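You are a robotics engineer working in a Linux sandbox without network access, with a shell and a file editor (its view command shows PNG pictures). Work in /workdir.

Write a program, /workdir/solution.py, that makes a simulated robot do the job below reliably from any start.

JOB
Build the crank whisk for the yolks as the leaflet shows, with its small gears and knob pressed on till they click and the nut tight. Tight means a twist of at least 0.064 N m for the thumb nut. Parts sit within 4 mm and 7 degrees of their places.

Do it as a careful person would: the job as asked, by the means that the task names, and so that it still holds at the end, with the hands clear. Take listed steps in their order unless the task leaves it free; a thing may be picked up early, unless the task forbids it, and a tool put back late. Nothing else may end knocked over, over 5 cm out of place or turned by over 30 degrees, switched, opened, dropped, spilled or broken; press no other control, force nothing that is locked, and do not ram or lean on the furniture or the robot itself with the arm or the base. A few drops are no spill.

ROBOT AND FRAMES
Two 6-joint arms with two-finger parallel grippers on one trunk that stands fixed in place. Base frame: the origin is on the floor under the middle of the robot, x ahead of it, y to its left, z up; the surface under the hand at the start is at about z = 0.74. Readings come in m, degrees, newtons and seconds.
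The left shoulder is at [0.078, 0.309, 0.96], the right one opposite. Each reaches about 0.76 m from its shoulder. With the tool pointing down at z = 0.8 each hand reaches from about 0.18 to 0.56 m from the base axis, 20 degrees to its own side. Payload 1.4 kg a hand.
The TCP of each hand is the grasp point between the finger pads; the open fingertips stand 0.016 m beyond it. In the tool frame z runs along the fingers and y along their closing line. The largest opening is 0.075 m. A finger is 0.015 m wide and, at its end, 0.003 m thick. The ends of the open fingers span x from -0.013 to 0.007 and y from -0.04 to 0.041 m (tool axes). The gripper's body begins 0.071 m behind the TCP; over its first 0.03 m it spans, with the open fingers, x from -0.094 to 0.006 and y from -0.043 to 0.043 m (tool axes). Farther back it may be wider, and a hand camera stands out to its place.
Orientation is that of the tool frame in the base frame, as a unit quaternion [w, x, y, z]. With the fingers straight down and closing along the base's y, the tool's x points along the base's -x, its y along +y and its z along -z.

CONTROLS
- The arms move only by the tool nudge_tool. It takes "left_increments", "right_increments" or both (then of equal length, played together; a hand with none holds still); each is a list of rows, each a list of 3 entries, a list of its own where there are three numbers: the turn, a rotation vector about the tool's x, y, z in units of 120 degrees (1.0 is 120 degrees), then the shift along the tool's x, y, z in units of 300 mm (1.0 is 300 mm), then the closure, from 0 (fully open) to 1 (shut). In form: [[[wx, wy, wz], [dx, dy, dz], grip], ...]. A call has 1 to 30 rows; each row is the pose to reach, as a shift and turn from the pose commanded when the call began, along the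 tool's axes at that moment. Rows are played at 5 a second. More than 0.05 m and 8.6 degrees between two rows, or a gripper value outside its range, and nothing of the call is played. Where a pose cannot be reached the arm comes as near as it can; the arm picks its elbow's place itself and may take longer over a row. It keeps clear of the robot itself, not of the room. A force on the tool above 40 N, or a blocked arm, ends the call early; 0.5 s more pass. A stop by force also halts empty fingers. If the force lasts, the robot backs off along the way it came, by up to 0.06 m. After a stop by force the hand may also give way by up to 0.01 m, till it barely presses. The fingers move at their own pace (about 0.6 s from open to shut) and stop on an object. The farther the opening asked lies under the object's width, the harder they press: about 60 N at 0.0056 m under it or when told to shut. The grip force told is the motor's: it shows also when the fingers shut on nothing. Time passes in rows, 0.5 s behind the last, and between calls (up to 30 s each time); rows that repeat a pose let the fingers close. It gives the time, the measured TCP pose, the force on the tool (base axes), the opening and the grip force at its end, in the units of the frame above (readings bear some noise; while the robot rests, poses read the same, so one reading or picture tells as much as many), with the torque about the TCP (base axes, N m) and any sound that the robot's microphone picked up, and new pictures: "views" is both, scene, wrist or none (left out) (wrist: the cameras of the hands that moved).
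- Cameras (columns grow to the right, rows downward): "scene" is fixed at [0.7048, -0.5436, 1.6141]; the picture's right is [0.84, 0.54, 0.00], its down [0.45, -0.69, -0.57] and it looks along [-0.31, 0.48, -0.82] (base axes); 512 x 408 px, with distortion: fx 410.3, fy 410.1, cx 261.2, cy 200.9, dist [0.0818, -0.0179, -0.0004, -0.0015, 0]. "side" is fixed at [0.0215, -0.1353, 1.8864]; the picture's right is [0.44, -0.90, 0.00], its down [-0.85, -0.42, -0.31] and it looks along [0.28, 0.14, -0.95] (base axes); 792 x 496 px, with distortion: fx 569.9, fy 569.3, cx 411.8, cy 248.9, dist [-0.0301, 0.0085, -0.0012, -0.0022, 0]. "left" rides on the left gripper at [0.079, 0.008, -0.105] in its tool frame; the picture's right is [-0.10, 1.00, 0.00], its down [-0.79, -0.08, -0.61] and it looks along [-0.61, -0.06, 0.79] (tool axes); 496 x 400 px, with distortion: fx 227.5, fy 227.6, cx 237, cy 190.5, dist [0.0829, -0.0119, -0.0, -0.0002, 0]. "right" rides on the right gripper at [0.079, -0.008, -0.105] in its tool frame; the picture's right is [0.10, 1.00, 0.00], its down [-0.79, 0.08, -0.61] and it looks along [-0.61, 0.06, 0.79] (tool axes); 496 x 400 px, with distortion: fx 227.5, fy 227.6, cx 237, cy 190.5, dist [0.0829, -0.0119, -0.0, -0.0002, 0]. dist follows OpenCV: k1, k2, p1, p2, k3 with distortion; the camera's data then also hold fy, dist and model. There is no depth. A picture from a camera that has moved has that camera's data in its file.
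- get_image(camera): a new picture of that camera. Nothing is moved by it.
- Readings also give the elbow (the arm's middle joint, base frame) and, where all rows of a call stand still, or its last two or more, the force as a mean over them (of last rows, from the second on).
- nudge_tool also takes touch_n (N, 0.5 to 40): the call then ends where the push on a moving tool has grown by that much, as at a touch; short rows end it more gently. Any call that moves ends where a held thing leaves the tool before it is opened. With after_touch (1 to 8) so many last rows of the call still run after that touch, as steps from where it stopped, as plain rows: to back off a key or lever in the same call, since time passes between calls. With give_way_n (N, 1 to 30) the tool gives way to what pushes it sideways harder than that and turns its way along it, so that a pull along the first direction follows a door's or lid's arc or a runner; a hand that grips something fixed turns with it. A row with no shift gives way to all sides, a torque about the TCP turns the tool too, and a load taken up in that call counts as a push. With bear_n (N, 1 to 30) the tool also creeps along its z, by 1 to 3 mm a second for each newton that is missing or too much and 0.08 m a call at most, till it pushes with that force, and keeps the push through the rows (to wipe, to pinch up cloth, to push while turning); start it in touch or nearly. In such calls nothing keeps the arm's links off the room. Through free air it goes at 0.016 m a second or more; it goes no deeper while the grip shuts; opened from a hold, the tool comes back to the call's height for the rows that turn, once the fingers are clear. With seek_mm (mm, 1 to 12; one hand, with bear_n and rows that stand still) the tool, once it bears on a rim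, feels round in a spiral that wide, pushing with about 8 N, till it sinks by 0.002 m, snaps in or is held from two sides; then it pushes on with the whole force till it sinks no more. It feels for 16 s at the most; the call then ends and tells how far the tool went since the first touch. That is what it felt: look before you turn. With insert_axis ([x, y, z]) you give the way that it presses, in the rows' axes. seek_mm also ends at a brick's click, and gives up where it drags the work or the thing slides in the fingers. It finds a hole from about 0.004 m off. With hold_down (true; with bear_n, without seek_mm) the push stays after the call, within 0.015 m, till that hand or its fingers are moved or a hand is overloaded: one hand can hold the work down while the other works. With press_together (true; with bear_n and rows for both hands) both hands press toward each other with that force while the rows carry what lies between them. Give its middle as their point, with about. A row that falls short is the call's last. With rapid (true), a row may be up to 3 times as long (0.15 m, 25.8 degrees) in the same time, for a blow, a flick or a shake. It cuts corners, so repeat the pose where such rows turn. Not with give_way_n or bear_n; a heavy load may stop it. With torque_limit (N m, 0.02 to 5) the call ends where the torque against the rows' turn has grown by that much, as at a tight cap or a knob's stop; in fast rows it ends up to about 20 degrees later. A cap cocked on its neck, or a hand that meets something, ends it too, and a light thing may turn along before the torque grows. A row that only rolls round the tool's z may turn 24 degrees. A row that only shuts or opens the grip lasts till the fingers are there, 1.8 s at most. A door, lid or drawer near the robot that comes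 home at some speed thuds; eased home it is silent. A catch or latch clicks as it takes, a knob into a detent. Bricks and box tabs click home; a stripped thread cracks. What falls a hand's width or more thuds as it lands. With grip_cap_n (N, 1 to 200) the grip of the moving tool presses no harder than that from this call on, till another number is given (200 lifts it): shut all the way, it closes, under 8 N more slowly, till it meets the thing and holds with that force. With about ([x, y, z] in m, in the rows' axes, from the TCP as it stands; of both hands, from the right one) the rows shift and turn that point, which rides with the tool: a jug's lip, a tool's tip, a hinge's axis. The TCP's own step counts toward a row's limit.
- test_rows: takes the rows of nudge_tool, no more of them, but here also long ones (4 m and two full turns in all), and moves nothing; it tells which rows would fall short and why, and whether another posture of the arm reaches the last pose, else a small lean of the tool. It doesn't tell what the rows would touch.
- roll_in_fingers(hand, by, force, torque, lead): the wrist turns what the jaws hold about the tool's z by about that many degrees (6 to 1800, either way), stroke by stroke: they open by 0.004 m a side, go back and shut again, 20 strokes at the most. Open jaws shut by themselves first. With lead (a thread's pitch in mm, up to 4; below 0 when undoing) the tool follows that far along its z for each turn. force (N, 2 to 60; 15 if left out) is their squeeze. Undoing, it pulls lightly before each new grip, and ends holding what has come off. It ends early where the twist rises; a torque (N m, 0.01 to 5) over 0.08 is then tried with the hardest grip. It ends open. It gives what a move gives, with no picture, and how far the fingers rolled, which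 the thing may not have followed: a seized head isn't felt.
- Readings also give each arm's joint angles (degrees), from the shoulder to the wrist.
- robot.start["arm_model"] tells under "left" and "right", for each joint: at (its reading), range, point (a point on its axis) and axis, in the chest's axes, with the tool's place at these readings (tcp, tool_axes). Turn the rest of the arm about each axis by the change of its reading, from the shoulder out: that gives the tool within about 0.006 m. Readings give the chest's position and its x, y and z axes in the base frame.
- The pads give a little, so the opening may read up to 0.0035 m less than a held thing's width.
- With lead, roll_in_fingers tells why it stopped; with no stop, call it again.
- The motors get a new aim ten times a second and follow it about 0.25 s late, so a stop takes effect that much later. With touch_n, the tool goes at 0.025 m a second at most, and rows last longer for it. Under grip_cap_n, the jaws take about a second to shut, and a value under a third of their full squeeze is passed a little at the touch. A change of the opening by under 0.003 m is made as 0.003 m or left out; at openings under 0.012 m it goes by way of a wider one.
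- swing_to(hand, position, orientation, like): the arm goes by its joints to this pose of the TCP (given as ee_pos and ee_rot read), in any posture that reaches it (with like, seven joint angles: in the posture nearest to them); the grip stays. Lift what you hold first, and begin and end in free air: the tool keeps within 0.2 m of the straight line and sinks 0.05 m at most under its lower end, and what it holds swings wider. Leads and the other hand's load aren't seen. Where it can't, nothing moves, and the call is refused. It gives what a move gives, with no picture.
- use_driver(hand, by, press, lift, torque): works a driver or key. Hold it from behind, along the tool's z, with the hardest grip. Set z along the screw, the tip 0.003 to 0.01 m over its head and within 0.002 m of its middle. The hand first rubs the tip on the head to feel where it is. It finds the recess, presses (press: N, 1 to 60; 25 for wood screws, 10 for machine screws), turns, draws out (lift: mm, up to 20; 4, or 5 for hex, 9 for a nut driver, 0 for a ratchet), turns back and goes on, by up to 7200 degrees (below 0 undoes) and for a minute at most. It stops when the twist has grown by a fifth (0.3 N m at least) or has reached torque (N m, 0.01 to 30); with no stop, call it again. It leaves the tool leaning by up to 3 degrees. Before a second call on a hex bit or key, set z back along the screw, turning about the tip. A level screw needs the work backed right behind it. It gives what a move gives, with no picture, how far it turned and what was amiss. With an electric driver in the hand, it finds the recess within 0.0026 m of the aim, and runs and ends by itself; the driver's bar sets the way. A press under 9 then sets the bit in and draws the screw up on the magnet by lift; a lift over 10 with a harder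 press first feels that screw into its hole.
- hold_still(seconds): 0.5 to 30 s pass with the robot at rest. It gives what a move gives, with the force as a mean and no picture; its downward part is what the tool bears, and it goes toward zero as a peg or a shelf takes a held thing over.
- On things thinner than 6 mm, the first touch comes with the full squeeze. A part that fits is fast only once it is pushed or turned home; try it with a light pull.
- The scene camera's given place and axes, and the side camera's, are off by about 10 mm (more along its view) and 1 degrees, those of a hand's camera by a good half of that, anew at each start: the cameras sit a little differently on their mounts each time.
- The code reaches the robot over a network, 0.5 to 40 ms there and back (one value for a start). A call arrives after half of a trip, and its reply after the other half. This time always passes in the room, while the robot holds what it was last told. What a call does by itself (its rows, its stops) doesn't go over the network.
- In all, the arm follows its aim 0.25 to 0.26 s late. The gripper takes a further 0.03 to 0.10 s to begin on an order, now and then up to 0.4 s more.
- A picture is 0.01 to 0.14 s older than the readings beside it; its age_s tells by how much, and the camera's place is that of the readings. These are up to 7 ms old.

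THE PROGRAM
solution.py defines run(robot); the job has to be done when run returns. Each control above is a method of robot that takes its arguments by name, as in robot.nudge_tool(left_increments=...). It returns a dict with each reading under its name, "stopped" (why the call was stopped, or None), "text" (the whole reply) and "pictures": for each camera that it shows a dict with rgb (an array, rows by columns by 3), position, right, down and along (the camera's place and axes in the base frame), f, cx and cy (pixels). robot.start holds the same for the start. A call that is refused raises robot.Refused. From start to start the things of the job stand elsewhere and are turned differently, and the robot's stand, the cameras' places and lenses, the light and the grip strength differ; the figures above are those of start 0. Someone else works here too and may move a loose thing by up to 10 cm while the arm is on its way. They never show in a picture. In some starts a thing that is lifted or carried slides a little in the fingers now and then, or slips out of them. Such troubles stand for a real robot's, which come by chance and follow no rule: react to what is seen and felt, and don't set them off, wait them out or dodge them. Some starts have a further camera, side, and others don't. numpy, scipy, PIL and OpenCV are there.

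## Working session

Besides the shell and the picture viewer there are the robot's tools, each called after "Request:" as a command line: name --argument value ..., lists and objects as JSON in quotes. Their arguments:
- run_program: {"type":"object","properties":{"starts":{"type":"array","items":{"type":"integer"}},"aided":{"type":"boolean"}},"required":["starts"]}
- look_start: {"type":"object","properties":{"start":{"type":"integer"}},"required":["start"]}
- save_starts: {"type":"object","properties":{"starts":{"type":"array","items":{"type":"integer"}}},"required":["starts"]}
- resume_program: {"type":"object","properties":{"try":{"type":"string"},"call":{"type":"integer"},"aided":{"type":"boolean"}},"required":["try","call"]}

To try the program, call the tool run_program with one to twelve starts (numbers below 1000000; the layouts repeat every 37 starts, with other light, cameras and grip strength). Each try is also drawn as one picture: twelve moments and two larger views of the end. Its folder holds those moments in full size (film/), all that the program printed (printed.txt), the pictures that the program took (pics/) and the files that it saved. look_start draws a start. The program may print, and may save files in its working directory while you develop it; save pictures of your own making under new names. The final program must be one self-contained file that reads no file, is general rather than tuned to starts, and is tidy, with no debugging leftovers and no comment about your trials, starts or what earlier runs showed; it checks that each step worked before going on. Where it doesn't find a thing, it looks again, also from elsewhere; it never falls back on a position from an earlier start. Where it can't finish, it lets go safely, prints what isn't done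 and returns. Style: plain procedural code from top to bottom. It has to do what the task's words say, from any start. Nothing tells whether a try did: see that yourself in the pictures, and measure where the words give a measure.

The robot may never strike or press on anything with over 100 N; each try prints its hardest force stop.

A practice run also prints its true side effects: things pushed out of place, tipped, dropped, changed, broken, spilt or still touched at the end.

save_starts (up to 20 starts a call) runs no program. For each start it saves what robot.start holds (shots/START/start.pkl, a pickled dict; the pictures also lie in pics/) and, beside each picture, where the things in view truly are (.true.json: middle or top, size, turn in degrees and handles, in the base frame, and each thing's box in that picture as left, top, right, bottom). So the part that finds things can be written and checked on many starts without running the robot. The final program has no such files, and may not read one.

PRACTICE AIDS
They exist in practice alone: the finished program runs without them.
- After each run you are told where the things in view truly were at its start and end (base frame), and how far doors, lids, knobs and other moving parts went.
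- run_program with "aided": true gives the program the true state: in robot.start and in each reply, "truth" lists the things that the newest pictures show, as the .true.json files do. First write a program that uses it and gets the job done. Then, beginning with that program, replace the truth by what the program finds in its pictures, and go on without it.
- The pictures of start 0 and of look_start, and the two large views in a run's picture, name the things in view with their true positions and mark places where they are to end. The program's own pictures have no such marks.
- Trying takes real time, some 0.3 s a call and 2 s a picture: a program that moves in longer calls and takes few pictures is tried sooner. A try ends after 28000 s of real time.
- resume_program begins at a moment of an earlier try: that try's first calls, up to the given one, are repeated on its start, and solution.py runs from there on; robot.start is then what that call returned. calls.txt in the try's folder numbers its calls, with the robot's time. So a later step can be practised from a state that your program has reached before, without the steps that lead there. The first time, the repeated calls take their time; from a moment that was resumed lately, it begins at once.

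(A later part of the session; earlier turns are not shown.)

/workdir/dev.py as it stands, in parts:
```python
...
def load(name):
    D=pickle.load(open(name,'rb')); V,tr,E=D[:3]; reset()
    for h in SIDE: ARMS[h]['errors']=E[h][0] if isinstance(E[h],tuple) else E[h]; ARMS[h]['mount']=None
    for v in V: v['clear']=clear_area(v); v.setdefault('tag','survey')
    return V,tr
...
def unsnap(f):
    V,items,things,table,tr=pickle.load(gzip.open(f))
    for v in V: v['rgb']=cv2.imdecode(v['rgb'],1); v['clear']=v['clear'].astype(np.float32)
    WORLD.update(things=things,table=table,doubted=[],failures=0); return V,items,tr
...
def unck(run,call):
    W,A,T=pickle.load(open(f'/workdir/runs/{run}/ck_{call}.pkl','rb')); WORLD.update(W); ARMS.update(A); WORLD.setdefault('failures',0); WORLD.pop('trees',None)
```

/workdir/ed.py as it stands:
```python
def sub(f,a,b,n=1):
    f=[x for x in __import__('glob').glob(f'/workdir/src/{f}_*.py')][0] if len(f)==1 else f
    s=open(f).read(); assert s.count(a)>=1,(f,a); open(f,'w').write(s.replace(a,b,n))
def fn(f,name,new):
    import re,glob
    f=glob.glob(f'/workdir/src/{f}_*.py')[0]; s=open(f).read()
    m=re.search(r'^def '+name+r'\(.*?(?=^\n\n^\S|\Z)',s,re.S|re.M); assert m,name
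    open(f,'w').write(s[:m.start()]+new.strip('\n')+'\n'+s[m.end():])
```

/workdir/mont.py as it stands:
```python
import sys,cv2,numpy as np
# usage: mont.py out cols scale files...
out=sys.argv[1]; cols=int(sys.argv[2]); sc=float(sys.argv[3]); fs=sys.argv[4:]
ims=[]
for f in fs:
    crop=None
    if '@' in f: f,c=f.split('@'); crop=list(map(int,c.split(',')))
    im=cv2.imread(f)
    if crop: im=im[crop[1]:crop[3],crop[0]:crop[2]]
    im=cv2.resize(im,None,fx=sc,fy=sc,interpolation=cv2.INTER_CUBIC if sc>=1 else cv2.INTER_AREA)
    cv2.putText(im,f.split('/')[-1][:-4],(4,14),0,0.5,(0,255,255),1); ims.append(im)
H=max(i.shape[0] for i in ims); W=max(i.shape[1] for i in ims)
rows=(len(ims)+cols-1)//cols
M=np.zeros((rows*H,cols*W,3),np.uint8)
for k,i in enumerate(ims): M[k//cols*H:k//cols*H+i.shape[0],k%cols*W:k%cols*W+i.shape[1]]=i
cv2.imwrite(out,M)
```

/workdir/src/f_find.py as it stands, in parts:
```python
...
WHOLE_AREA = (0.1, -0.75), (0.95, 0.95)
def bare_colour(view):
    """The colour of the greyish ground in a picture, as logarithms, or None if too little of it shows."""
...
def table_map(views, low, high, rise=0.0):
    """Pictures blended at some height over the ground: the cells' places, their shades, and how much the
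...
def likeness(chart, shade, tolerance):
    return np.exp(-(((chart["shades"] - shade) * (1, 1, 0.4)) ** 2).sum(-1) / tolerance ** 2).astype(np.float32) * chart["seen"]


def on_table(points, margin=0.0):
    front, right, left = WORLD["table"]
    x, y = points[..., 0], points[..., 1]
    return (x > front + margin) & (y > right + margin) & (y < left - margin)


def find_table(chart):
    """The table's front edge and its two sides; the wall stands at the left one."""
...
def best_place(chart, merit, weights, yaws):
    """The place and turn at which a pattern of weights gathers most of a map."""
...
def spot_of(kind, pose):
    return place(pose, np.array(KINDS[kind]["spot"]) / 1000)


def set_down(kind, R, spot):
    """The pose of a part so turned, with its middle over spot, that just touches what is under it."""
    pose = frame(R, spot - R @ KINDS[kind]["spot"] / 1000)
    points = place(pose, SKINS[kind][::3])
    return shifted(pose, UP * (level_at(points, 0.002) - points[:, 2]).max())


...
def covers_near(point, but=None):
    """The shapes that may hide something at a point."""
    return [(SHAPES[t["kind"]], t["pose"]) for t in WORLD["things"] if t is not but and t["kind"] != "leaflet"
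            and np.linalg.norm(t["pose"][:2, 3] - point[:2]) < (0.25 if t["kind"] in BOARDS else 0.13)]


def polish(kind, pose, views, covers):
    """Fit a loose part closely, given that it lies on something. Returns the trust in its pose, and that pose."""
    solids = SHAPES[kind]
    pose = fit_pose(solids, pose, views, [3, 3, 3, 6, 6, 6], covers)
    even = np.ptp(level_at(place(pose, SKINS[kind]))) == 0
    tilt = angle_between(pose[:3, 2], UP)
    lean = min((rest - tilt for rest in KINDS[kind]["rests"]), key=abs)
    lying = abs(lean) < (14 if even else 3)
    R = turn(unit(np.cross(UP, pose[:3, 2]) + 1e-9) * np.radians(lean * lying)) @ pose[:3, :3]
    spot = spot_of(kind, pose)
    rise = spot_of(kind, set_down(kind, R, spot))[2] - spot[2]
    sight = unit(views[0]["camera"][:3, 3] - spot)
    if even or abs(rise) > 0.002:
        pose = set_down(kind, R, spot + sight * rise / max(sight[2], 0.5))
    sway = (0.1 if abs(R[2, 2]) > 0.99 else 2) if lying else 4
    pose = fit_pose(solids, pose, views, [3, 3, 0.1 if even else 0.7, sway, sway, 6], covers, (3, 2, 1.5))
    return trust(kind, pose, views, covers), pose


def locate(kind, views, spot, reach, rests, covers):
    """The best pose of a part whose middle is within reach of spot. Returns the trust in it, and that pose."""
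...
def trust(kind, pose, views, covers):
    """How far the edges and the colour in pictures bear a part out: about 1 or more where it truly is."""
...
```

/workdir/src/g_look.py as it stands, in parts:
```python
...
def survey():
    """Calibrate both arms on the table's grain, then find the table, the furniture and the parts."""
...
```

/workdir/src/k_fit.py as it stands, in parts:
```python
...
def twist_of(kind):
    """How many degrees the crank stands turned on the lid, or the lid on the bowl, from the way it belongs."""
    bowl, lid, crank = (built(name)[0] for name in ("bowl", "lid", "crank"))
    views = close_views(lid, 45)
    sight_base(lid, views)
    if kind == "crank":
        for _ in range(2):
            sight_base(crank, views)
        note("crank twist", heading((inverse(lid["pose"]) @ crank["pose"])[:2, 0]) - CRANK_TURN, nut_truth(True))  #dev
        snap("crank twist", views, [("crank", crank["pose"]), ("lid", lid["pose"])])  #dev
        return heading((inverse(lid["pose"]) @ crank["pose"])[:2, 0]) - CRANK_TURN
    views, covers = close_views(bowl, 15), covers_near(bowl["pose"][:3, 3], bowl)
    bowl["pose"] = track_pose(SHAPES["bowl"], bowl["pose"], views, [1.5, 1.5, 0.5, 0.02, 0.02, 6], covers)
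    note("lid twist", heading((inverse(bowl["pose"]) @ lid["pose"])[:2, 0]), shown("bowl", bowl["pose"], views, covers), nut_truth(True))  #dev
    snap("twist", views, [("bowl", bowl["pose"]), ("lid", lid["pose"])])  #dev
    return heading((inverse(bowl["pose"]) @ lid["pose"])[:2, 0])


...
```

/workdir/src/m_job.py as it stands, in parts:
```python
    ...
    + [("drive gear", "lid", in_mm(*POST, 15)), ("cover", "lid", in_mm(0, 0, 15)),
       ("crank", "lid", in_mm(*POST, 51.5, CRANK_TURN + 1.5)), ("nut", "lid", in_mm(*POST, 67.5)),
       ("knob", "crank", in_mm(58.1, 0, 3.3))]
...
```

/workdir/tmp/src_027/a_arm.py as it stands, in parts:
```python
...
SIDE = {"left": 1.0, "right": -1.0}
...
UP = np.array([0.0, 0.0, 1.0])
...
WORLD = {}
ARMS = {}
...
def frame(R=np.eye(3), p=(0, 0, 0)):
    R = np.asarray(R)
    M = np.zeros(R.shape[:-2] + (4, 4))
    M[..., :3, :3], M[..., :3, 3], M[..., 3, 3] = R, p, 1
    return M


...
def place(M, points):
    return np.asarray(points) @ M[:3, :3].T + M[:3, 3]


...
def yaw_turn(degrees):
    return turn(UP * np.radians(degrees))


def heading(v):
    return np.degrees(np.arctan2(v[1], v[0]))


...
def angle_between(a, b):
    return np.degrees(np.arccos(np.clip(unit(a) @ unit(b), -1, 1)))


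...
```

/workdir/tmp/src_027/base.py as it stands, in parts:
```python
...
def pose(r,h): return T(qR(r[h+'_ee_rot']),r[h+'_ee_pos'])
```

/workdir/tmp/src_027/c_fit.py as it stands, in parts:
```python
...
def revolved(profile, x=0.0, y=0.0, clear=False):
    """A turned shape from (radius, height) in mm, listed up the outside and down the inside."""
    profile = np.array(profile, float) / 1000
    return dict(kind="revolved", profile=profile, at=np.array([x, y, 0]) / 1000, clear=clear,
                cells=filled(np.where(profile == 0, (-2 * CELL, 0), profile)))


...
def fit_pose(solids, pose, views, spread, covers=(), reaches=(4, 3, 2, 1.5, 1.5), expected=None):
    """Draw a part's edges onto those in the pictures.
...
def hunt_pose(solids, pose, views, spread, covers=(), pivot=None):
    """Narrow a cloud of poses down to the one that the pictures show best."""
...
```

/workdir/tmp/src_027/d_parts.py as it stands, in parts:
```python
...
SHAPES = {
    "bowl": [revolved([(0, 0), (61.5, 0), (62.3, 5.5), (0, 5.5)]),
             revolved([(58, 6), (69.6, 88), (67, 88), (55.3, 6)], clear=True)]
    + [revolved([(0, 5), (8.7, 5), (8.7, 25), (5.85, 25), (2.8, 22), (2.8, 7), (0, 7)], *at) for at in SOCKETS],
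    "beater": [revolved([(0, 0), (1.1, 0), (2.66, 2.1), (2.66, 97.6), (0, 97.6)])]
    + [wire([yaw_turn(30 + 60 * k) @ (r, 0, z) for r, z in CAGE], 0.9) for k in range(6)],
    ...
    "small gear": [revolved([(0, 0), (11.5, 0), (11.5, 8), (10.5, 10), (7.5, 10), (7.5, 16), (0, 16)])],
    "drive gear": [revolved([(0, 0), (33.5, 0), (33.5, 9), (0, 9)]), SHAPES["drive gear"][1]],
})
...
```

```bash
cd /workdir && W=150 ./L 029_start19 250 | grep -v "base \|hold \|change\|sink\|press\|CHECKP" | head -90
```

```text
== 029_start19
[252 277s] check beater 1.146 [4.75 -1.79 4.5 0. ]
[257 280s] check beater 1.077 [3.35 -0.88 3.63 0. ]
[261 282s] inspect beater [0.78, 0.79] trust 0.794 moved [-2.23 1.44 -3.9 ] tilt 100.184
[261 285s] plan beater right direct 5.175 cost 5.175 lean 66 take 1.666 own 3.09 
[265 285s] hover beater 0.745 [5.01 2.17 1.7 ]
[271 285s] gripped beater gap 0.0 38.4 off [0.22 0.18 -0.56]
[271 285s] TROUBLE the beater is not in the fingers ['attempt', 'fit_part', 'fetch', 'pick']
[281 290s] seek 0.17 ['beater']
[323 300s] seek 2 []
[327 303s] inspect small gear [2.08, 2.11] trust 2.11 moved [0.35 -0.35 -0.03] tilt 0.009
[331 303s] inspect crank [1.33] trust 1.326 moved [0.2 0.13 0.02] tilt 0.042
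[336 306s] inspect beater [1.17, 1.18] trust 1.175 moved [-2.28 -0.85 -0.2 ] tilt 105.838
[336 310s] plan beater left direct inf cost 10.242 lean -90 take 0.655 own 3.717 stage
[341 310s] inspect lid [1.3] trust 1.301 moved [0.32 0.24 -0.7 ] tilt 0.317
[344 311s] hover beater 1.147 [1.04 0.83 0.13]
[353 311s] gripped beater gap 4.8 49.7 off [0.73 -0.09 -0.13]
[358 311s] put beater [0.07 0.01 0.21] gap 4.8
[364 313s] inspect beater [1.09, 1.56] trust 1.558 moved [2.14 4.37 -1. ] tilt 106.106
[364 317s] plan beater left direct inf cost 9.563 lean -78 take 0.695 own 2.937 stage
[367 317s] hover beater 1.686 [1.32 -0.43 -1.08]
[375 317s] gripped beater gap 4.8 50.7 off [-0.48 -0.22 -0.93]
[380 318s] put beater [0.45 0.08 -0.5 ] gap 4.8
[386 319s] inspect beater [1.09, 1.36] trust 1.36 moved [2.45 2.2 -0.03] tilt 105.752
[386 322s] plan beater left direct 5.358 cost 5.358 lean 72 take 1.837 own 2.831 
[389 322s] hover beater 1.646 [0.33 0.73 -1.32]
[394 322s] gripped beater gap 4.8 50.0 off [0.01 0.68 -0.97]
[402 326s] room [16.29 16.33] [9.45] 0.603
[434 333s] insert error [2.26 -2.32 0.44 0. ]
[441 335s] check beater 1.325 [1.53 -1.09 1.17 0. ]
[445 342s] inspect lid [1.3, 1.3] trust 1.298 moved [-1.22 -0.21 0.43] tilt 0.561
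[445 357s] plan lid left direct 3.015 cost 3.015 lean -12 take 1.19 own 0.974 
[448 357s] hover lid 1.312 [0.67 0.01 0.26]
[457 357s] gripped lid gap 8.8 49.9 off [0.16 0.11 -0.47]
[461 358s] > nudge stopped in row 9 (left hand): the held thing left the tool; the commanded pose is now the measured one
[461 358s] TROUBLE the left arm was stopped on its way: stopped in row 9 (left hand): the held thing left the tool; the commanded pose is now the meas
[474 376s] seek 0.17 []
[478 382s] inspect lid [1.26, 1.26] trust 1.263 moved [-0.69 0.72 -0.16] tilt 0.622
[483 388s] inspect lid [1.25, 1.26] trust 1.259 moved [-0.16 -0.63 -0.51] tilt 0.179
[483 390s] plan lid left direct 2.805 cost 2.805 lean -12 take 1.2 own 0.974 
[486 391s] hover lid 1.255 [2.38 -0.31 -0.25]
[491 391s] gripped lid gap 9.2 50.1 off [0.06 0.04 0.12]
[498 394s] room [18.57 18.61] [12.] 0.642
[519 399s] insert error [1.5 -0.39 0.33 -0.4 ]
[527 401s] check lid 1.231 [1.55 0.94 0.36 -2.88]
[531 404s] inspect small gear [1.79, 1.8] trust 1.799 moved [-0.18 -0.06 0.06] tilt 0.021
[531 406s] plan small gear left direct 3.56 cost 3.56 lean 0 take 0.904 own 1.755 
[534 406s] hover small gear 1.705 [0.27 -0.42 0.43]
[539 406s] gripped small gear gap 21.4 50.2 off [-0.93 0.17 -0.17]
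[546 410s] room [25.34 25.35] [2.4] 0.858
[561 413s] insert error [0.69 0.88 0.68 0. ]
[565 413s] > nudge heard: snap
[573 415s] check small gear 2.121 [0.95 0.38 0.32 0. ]
[578 418s] inspect small gear [1.39, 1.39] trust 1.394 moved [-0.21 -0.14 0.19] tilt 115.218
[578 424s] plan small gear right direct inf cost 12.606 lean -114 take 2.932 own 6.054 stage
[582 426s] inspect crank [1.28, 1.28] trust 1.282 moved [0.2 0.19 -0.02] tilt 0.022
[587 429s] inspect cover [0.81, 0.79] trust 0.815 moved [-3.93 -0.31 0.93] tilt 5.862
[591 429s] hover small gear 1.626 [0.28 0.74 -0.5 ]
[599 430s] gripped small gear gap 21.4 50.3 off [0.09 0.57 -0.45]
[600 430s] > nudge stopped in row 7 (right hand): the held thing left the tool; the commanded pose is now the measured one
[600 430s] TROUBLE the small gear is not in the fingers ['attempt', 'fit_part', 'fetch', 'pick']
[615 434s] seek 0.17 []
[619 436s] inspect knob [1.48, 1.47] trust 1.476 moved [-0.46 0.06 -0.43] tilt 82.287
[624 439s] inspect small gear [0.69, 0.99] trust 0.988 moved [-0.41 -3.23 1.84] tilt 133.762
[628 442s] inspect small gear [0.92, 1.06] trust 1.062 moved [2.26 -0.45 -3.26] tilt 143.132
[628 449s] plan small gear right direct inf cost 10.533 lean -96 take 0.774 own 4.997 stage
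[632 454s] inspect drive gear [1.43, 1.74] trust 1.74 moved [-0.13 0.7 0.37] tilt 13.969
[636 455s] inspect nut [1.06, 1.06] trust 1.06 moved [0.05 -0.08 -0.02] tilt 0.014
[639 456s] hover small gear 1.252 [-1.45 3.25 -4.24]
[646 456s] gripped small gear gap 0.0 38.6 off [1.39 0.28 0.06]
[646 456s] TROUBLE the small gear is not in the fingers ['attempt', 'fit_part', 'fetch', 'pick']
[660 461s] seek 0.17 []
[664 463s] inspect knob [1.46, 1.46] trust 1.464 moved [-0.18 0.18 0.79] tilt 82.227
[670 465s] inspect cover [0.72, 0.64] trust 0.721 moved [-0.38 1.15 0.21] tilt 5.306
[684 505s] seek 0.17 []
[689 507s] inspect small gear [2.0, 2.0] trust 2.005 moved [0.52 0.07 -0.01] tilt 0.002
[694 509s] inspect small gear [2.05, 2.05] trust 2.054 moved [-0.06 0.38 -0. ] tilt 0.021
[694 513s] TROUBLE no way to take the small gear ['attempt', 'fit_part', 'fetch', 'plan_grasp']
[701 515s] inspect knob [1.48, 1.48] trust 1.482 moved [-0.14 -0.12 0.28] tilt 82.118
[705 518s] inspect cover [0.87, 0.83] trust 0.872 moved [-4.82 0.55 1.64] tilt 8.729
[710 520s] inspect small gear [2.18, 2.19] trust 2.192 moved [0.35 -0.51 -0. ] tilt 0.026
[710 525s] TROUBLE no way to take the small gear ['attempt', 'fit_part', 'fetch', 'plan_grasp']
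[717 527s] inspect small gear [2.09, 2.09] trust 2.093 moved [-0.54 0.22 -0.01] tilt 0.01
[717 531s] TROUBLE no way to take the small gear ['attempt', 'fit_part', 'fetch', 'plan_grasp']
[725 534s] inspect small gear [2.06, 2.12] trust 2.116 moved [0.29 0.07 0.02] tilt 0.006
[725 538s] TROUBLE no way to take the small gear ['attempt', 'fit_part', 'fetch', 'plan_grasp']
[732 540s] inspect knob [1.39, 1.4] trust 1.397 moved [0.8 -0.15 -0.4 ] tilt 82.688
[740 543s] inspect cover [0.65, 0.75] trust 0.749 moved [-0.18 -4.44 1.06] tilt 8.597
[751 574s] seek 0.17 ['cover']
[795 606s] seek 2 ['cover']
```

```bash
cd /workdir && python3 mont.py tmp/a.png 1 0.9 runs/029_start18/s0601_inspectcover.jpg runs/029_start18/s0705_inspectcover.jpg runs/029_start18/s1069_inspectcover.jpg runs/029_start19/s0740_inspectcover.jpg runs/029_start19/s0694_inspectsmallgear.jpg
```

```text
(no output)
```

View /workdir/tmp/a.png

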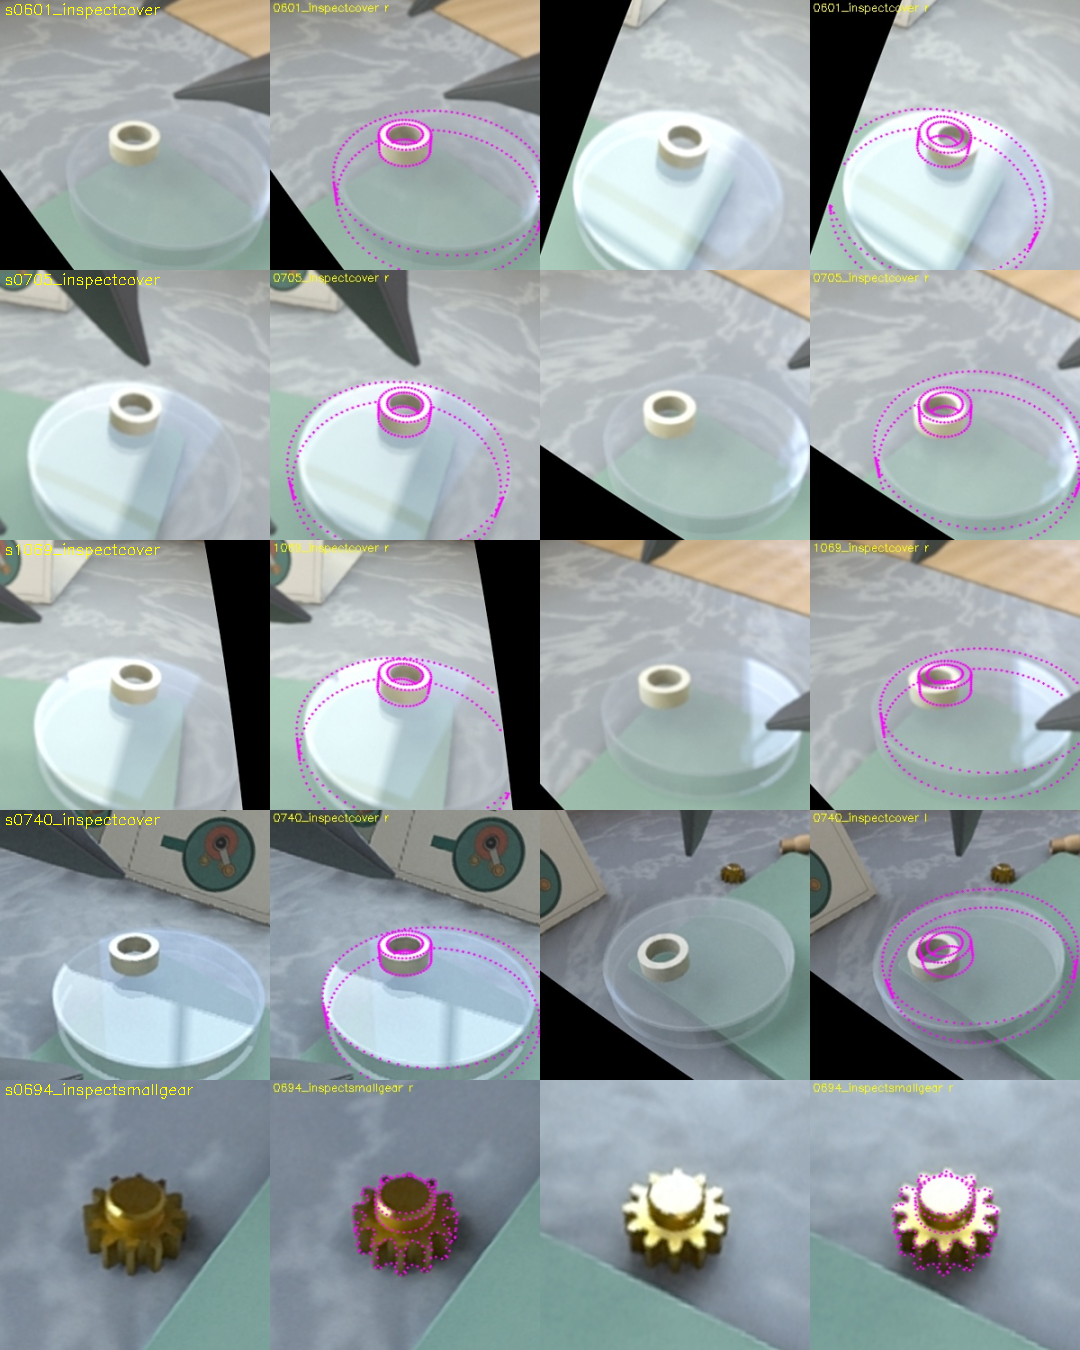

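```bash
cd /workdir && cat > t.py <<'EOF'
from dev import *
for run,ck,fs in (('029_start18',597,('s0601','s0705','s1069','s1221')),('029_start19',573,('s0587','s0670','s0705','s0740')),('029_start17',190,('s0216',))):
  for f in fs:
    unck(run,ck)
    V,items,tr=unsnap(f'/workdir/runs/{run}/{f}_inspectcover.pgz')
    T=[t for t in tr if t['name']=='gear cover'][0]; pose=items[0][1]
    print(run,f,T['centre'],T['tilt'],T['yaw'],'fit',place(pose,(0,0,.0175)).round(4)*1000,round(angle_between(pose[:3,2],UP),1),round(heading(pose[:2,0])),end=' ')
    cov=[c for c in covers_near(pose[:3,3]) if c[0] is not SHAPES['cover']]
    P=frame(yaw_turn(T['yaw']),np.array(T['centre'])-(0,0,.0175))
    P=hunt_pose(SHAPES['cover'],P,V,[2,2,1,3,3,3],cov); P=fit_pose(SHAPES['cover'],P,V,[3,3,3,6,6,6],cov)
    print('from truth',place(P,(0,0,.0175)).round(4)*1000,round(angle_between(P[:3,2],UP),1),round(heading(P[:2,0])),round(trust('cover',P,V,cov),2), 'rise',1000*(set_down('cover',P[:3,:3],spot_of('cover',P))-P)[2,3].round(4), 'polish',round(polish('cover',P,V,cov)[0],2))
EOF
python3 t.py
```

```text
029_start18 s0601 [0.684, -0.18, 0.766] 7 -58.0 fit [ 677.3 -175.8  771.9] 7.7 -60 from truth [ 683.4 -179.3  764.8] 6.8 -59 1.25 rise 7.5 polish 0.63
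029_start18 s0705 [0.684, -0.18, 0.766] 7 -58.0 fit [ 677.8 -177.2  770.5] 4.0 -70 from truth [ 683.8 -179.5  765.4] 6.7 -58 1.32 rise 6.8999999999999995 polish 0.67
029_start18 s1069 [0.684, -0.18, 0.766] 7 -58.0 fit [ 675.  -181.   772.5] 7.6 -58 from truth [ 683.3 -179.   764.9] 7.3 -58 1.38 rise 7.6 polish 0.6
029_start18 s1221 [0.684, -0.18, 0.766] 7 -58.0 fit [ 676.  -182.2  771.4] 6.5 -62 from truth [ 683.6 -179.4  765.1] 7.1 -58 1.36 rise 7.4 polish 0.5
029_start19 s0587 [0.628, -0.063, 0.766] 8 -15.0 fit [618.4 -62.3 771.8] 5.9 -7 from truth [622.2 -64.1 766.1] 7.5 -16 1.78 rise 8.0 polish 0.79
029_start19 s0670 [0.628, -0.063, 0.766] 8 -15.0 fit [619.4 -61.1 771.6] 5.3 -4 from truth [622.3 -64.1 766. ] 7.5 -16 1.74 rise 7.7 polish 0.64
029_start19 s0705 [0.628, -0.063, 0.766] 8 -15.0 fit [615.4 -64.4 773.8] 8.7 -18 from truth [621.8 -64.5 766.2] 7.5 -16 1.73 rise 7.9 polish 0.83
029_start19 s0740 [0.628, -0.063, 0.766] 8 -15.0 fit [618.1 -69.6 774.6] 8.6 -11 from truth [624.3 -65.  765.5] 6.7 -16 1.29 rise 7.7 polish 0.67
029_start17 s0216 [0.528, -0.018, 0.767] 8 -96.0 fit [521.3 -20.7 775.2] 7.8 -94 from truth [527.2 -15.  766.5] 8.1 -96 1.78 rise 8.4 polish 0.75
```

```bash
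cd /workdir && cat > t2.py <<'EOF'
from ed import *
sub('d','''    "drive gear": [revolved([(0, 0), (33.5, 0)''','''    "cover": [revolved([(66, 0), (67.5, 0), (67.5, 19.4), (0, 19.4), (0, 18.5), (66, 18.5)]), SHAPES["cover"][1]],
    "drive gear": [revolved([(0, 0), (33.5, 0)''')
sub('f','''    pose = fit_pose(solids, pose, views, [3, 3, 3, 6, 6, 6], covers)
    even''','''    pose = free = fit_pose(solids, pose, views, [3, 3, 3, 6, 6, 6], covers)
    even''')
sub('f','''    return trust(kind, pose, views, covers), pose


def locate''','''    fits = (trust(kind, pose, views, covers), pose), (0.7 * trust(kind, free, views, covers), free)
    return max(fits, key=lambda fit: fit[0])


def locate''')
sub('m','CRANK_TURN + 1.5','CRANK_TURN')
EOF
python3 t2.py; python3 t.py | cut -d' ' -f1,2,14-; cat > t.py <<'EOF'
from dev import *
from multiprocessing import Pool
def one(f):
    V,tr=load(f); WORLD.update(things=[], table=(0.3, -0.35, 0.55))
    for hand in SIDE:
        colours = [bare_colour(view) for view in V if view["hand"] == hand]
        ARMS[hand]["white"] = np.median([c for c in colours if c is not None], 0)
    chart = table_map(V, *WHOLE_AREA, 0.01); find_table(chart)
    pickle.dump((chart,WORLD['table'],tr),open('tmp/chart_'+f.split('/')[1]+'.pkl','wb'))
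cv2.setNumThreads(1)
with Pool(2) as P: P.map(one,sorted(glob.glob('runs/0[02][5-9]_start*/survey.pkl')))
EOF
time python3 t.py; ls tmp/chart_* | wc -l
```

```text
029_start18 s0601 7.7 -60 from truth [ 683.4 -179.3  764.8] 6.8 -59 1.25 rise 0.5 polish 1.25
029_start18 s0705 4.0 -70 from truth [ 683.8 -179.5  765.4] 6.7 -58 1.32 rise -0.1 polish 1.31
029_start18 s1069  772.5] 7.6 -58 from truth [ 683.3 -179.   764.9] 7.3 -58 1.38 rise 1.0 polish 1.38
029_start18 s1221 771.4] 6.5 -62 from truth [ 683.6 -179.4  765.1] 7.1 -58 1.36 rise 0.7 polish 1.36
029_start19 s0587 from truth [622.2 -64.1 766.1] 7.5 -16 1.78 rise 0.0 polish 1.77
029_start19 s0670 from truth [622.3 -64.1 766. ] 7.5 -16 1.74 rise 0.1 polish 1.74
029_start19 s0705 from truth [621.8 -64.5 766.2] 7.5 -16 1.73 rise -0.1 polish 1.72
029_start19 s0740 from truth [624.3 -65.  765.5] 6.7 -16 1.29 rise 0.2 polish 1.04
029_start17 s0216 from truth [527.2 -15.  766.5] 8.1 -96 1.78 rise 0.2 polish 1.77
46
real	1m47.429s
user	2m56.664s
sys	0m4.368s
```

```bash
cd /workdir && cat > t.py <<'EOF'
from dev import *
from multiprocessing import Pool
def one(f):
    chart,WORLD['table'],tr=pickle.load(open(f,'rb')); table=on_table(chart['grid']); fr,ri,_=WORLD['table']
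    w=lambda u, v: (np.abs(u) < 0.21) * (np.abs(v) < 0.025) * np.sign(v)
    s0,p0=best_place(chart, likeness(chart, (0.05, -0.14, 0.05), 0.08) * table,w, np.arange(-115, -64, 1.5))
    m=likeness(chart, (0.07, -0.2, 0.05), 0.14)*table
    w2=best_place(dict(grid=chart['grid'][int((fr+.25-.1)/.002):]), m[int((fr+.25-.1)/.002):],w, np.arange(-115, -64, 1.5)); s1,p1=w2
    T=[t for t in tr if 'leaf' in t['name']]
    sh=[np.median(chart['shades'][np.clip(((P[:,0]-.1)/.002).astype(int),0,424),((P[:,1]+.75)/.002).astype(int)],0) for P in (place(p1,np.c_[np.linspace(-.2,.2,50),np.full(50,d),np.zeros(50)]) for d in (-.015,.015))]
    return f"{f[10:-4]:12s} old {s0:.2f} {p0[0,3]-fr:.2f} {p0[1,3]-ri:.2f} {heading(p0[:2,0]):.0f} new {s1:.2f} {p1[0,3]-fr:.2f} {p1[1,3]-ri:.2f} {heading(p1[:2,0]):.0f} x={p1[0,3]:.2f} {sh[0]} {sh[1]} "+(f"{T[0]['centre'][0]-fr:.2f} {T[0]['centre'][1]-ri:.2f} {T[0]['yaw']}" if T else '')
cv2.setNumThreads(1)
with Pool(2) as P: print('\n'.join(P.map(one,sorted(glob.glob('tmp/chart_*')))))
EOF
time python3 t.py
```

```text
007_start0   old 0.16 0.46 0.61 -88 new 0.14 0.46 0.61 -88 x=0.62 [-0.    0.   -0.12] [ 0.05 -0.1  -0.05] 
007_start2   old 0.19 0.46 0.60 -91 new 0.16 0.46 0.60 -91 x=0.67 [-0.   -0.01 -0.15] [ 0.06 -0.09  0.16] 
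007_start35  old 0.26 0.42 0.63 -91 new 0.20 0.42 0.63 -91 x=0.63 [-0.   -0.01 -0.17] [ 0.05 -0.11  0.05] 0.52 0.63 -91.0
008_start1   old 0.24 0.44 0.59 -94 new 0.24 0.44 0.59 -94 x=0.69 [ 0.01 -0.   -0.08] [ 0.09 -0.13  0.07] 
008_start12  old 0.28 0.47 0.63 -92 new 0.26 0.47 0.64 -92 x=0.82 [ 0.01 -0.05 -0.2 ] [ 0.06 -0.14  0.14] 
008_start15  old 0.22 0.45 0.60 -90 new 0.19 0.45 0.60 -90 x=0.75 [ 0.01  0.01 -0.35] [ 0.06 -0.09  0.05] 
008_start19  old 0.15 0.44 0.60 -84 new 0.22 0.44 0.60 -84 x=0.74 [ 0.02  0.01 -0.28] [ 0.1  -0.14 -0.06] 
008_start22  old 0.24 0.45 0.66 -98 new 0.26 0.45 0.66 -98 x=0.74 [ 0.02 -0.01 -0.14] [ 0.09 -0.14  0.1 ] 
008_start25  old 0.20 0.42 0.64 -91 new 0.30 0.42 0.64 -91 x=0.67 [ 0.03 -0.03 -0.26] [ 0.09 -0.17  0.15] 
008_start3   old 0.07 0.47 0.62 -94 new 0.13 0.45 0.45 -96 x=0.81 [ 0.    0.   -0.15] [ 0.08 -0.13 -0.12] 
008_start30  old 0.18 0.47 0.64 -91 new 0.19 0.47 0.64 -91 x=0.77 [-0.    0.01 -0.34] [ 0.07 -0.1  -0.03] 
008_start33  old 0.10 0.45 0.65 -98 new 0.12 0.45 0.65 -100 x=0.70 [ 0.   -0.02 -0.06] [ 0.05 -0.1   0.26] 
008_start4   old 0.18 0.47 0.59 -84 new 0.26 0.47 0.59 -84 x=0.67 [ 0.01 -0.04 -0.22] [ 0.05 -0.17  0.21] 
008_start7   old 0.30 0.46 0.63 -92 new 0.26 0.46 0.63 -94 x=0.76 [ 0.02  0.   -0.23] [ 0.07 -0.12  0.1 ] 
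008_start9   old 0.12 0.47 0.63 -85 new 0.12 0.47 0.63 -85 x=0.69 [ 0.01  0.   -0.12] [ 0.05 -0.09 -0.05] 
025_start2   old 0.22 0.46 0.59 -91 new 0.19 0.46 0.59 -91 x=0.67 [ 0.01 -0.02 -0.17] [ 0.08 -0.11  0.1 ] 
025_start3   old 0.12 0.47 0.62 -94 new 0.21 0.47 0.62 -96 x=0.82 [ 0.01 -0.01 -0.2 ] [ 0.09 -0.15 -0.15] 
025_start4   old 0.24 0.47 0.59 -84 new 0.29 0.47 0.58 -84 x=0.67 [ 0.01 -0.03 -0.21] [ 0.06 -0.16  0.17] 0.58 0.60 -83.0
025_start5   old 0.26 0.43 0.61 -97 new 0.30 0.43 0.61 -97 x=0.68 [ 0.02 -0.02 -0.3 ] [ 0.09 -0.14  0.09] 
025_start6   old 0.14 0.42 0.61 -88 new 0.14 0.42 0.61 -88 x=0.77 [-0.02 -0.01 -0.17] [ 0.03 -0.1   0.13] 0.52 0.62 -88.0
025_start7   old 0.31 0.46 0.63 -92 new 0.28 0.46 0.63 -94 x=0.76 [ 0.03 -0.01 -0.24] [ 0.08 -0.13  0.  ] 0.57 0.62 -93.0
026_start2   old 0.22 0.46 0.59 -91 new 0.19 0.46 0.59 -91 x=0.67 [ 0.01 -0.01 -0.17] [ 0.07 -0.11  0.1 ] 
026_start3   old 0.13 0.47 0.62 -94 new 0.22 0.47 0.62 -94 x=0.82 [-0.   -0.02 -0.19] [ 0.08 -0.16 -0.17] 
026_start6   old 0.13 0.42 0.61 -88 new 0.14 0.42 0.61 -88 x=0.77 [-0.02 -0.01 -0.17] [ 0.03 -0.09  0.14] 0.52 0.62 -88.0
026_start7   old 0.33 0.46 0.63 -92 new 0.28 0.46 0.63 -94 x=0.76 [ 0.02  0.   -0.24] [ 0.08 -0.13  0.01] 0.57 0.62 -93.0
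026_start8   old 0.26 0.44 0.64 -92 new 0.29 0.44 0.64 -92 x=0.75 [ 0.   -0.   -0.13] [ 0.09 -0.14  0.07] 0.54 0.64 -92.0
026_start9   old 0.12 0.47 0.63 -85 new 0.12 0.47 0.63 -85 x=0.69 [ 0.01  0.   -0.14] [ 0.06 -0.09 -0.06] 
027_start10  old 0.21 0.47 0.60 -76 new 0.23 0.47 0.60 -76 x=0.67 [ 0.02 -0.01 -0.2 ] [ 0.09 -0.12  0.07] 0.57 0.62 -76.0
027_start11  old 0.08 0.46 0.57 -86 new 0.10 0.46 0.57 -86 x=0.72 [-0.01  0.01 -0.21] [ 0.04 -0.08 -0.12] 0.55 0.58 -87.0
027_start12  old 0.31 0.47 0.64 -92 new 0.28 0.47 0.63 -92 x=0.82 [ 0.01 -0.03 -0.22] [ 0.07 -0.15  0.06] 
027_start13  old 0.08 0.46 0.59 -94 new 0.09 0.46 0.59 -94 x=0.66 [ 0.01 -0.01 -0.13] [ 0.05 -0.06  0.22] 0.57 0.58 -94.0
027_start14  old 0.23 0.46 0.61 -91 new 0.31 0.46 0.61 -91 x=0.72 [ 0.02 -0.02 -0.29] [ 0.07 -0.16  0.17] 0.56 0.61 -91.0
027_start15  old 0.21 0.45 0.60 -90 new 0.19 0.45 0.60 -90 x=0.75 [ 0.01  0.01 -0.34] [ 0.07 -0.09  0.03] 
027_start16  old 0.18 0.45 0.60 -88 new 0.25 0.45 0.60 -88 x=0.75 [ 0.   -0.01 -0.19] [ 0.09 -0.15 -0.11] 0.55 0.60 -88.0
027_start2   old 0.23 0.46 0.59 -91 new 0.19 0.46 0.59 -91 x=0.67 [ 0.01 -0.01 -0.17] [ 0.07 -0.11  0.1 ] 
027_start7   old 0.32 0.46 0.63 -92 new 0.28 0.46 0.63 -94 x=0.76 [ 0.02 -0.   -0.25] [ 0.08 -0.13  0.03] 0.57 0.62 -93.0
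029_start16  old 0.18 0.45 0.60 -88 new 0.25 0.45 0.60 -88 x=0.75 [ 0.01 -0.01 -0.19] [ 0.09 -0.15 -0.1 ] 0.55 0.60 -88.0
029_start17  old 0.23 0.00 1.01 -90 new 0.26 0.47 0.57 -76 x=0.68 [ 0.02 -0.04 -0.21] [ 0.07 -0.17  0.24] 0.57 0.60 -76.0
029_start18  old 0.23 0.46 0.58 -82 new 0.17 0.46 0.58 -82 x=0.81 [ 0.01 -0.02 -0.13] [ 0.07 -0.09  0.  ] 0.56 0.59 -82.0
029_start19  old 0.14 0.44 0.60 -84 new 0.20 0.44 0.60 -84 x=0.74 [ 0.02  0.02 -0.29] [ 0.1  -0.12 -0.07] 0.55 0.62 -84.0
029_start20  old 0.23 0.43 0.62 -91 new 0.27 0.43 0.62 -91 x=0.68 [ 0.01  0.   -0.25] [ 0.08 -0.14  0.17] 0.53 0.61 -91.0
029_start21  old 0.22 0.43 0.59 -91 new 0.21 0.43 0.59 -91 x=0.63 [ 0.01 -0.03 -0.12] [ 0.08 -0.14 -0.01] 
029_start22  old 0.26 0.45 0.66 -98 new 0.29 0.45 0.66 -98 x=0.74 [ 0.02 -0.03 -0.18] [ 0.09 -0.15  0.08] 
029_start23  old 0.13 0.46 0.60 -90 new 0.13 0.46 0.60 -90 x=0.65 [ 0.02 -0.03 -0.16] [ 0.05 -0.09  0.24] 0.57 0.60 -89.0
029_start24  old 0.20 0.43 0.59 -90 new 0.30 0.43 0.59 -90 x=0.73 [ 0.04  0.01 -0.27] [ 0.08 -0.16  0.13] 
029_start25  old 0.22 0.42 0.63 -90 new 0.31 0.42 0.63 -91 x=0.67 [ 0.02 -0.02 -0.25] [ 0.09 -0.16  0.11] 0.53 0.63 -91.0
real	0m34.921s
user	0m57.045s
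sys	0m0.927s
```

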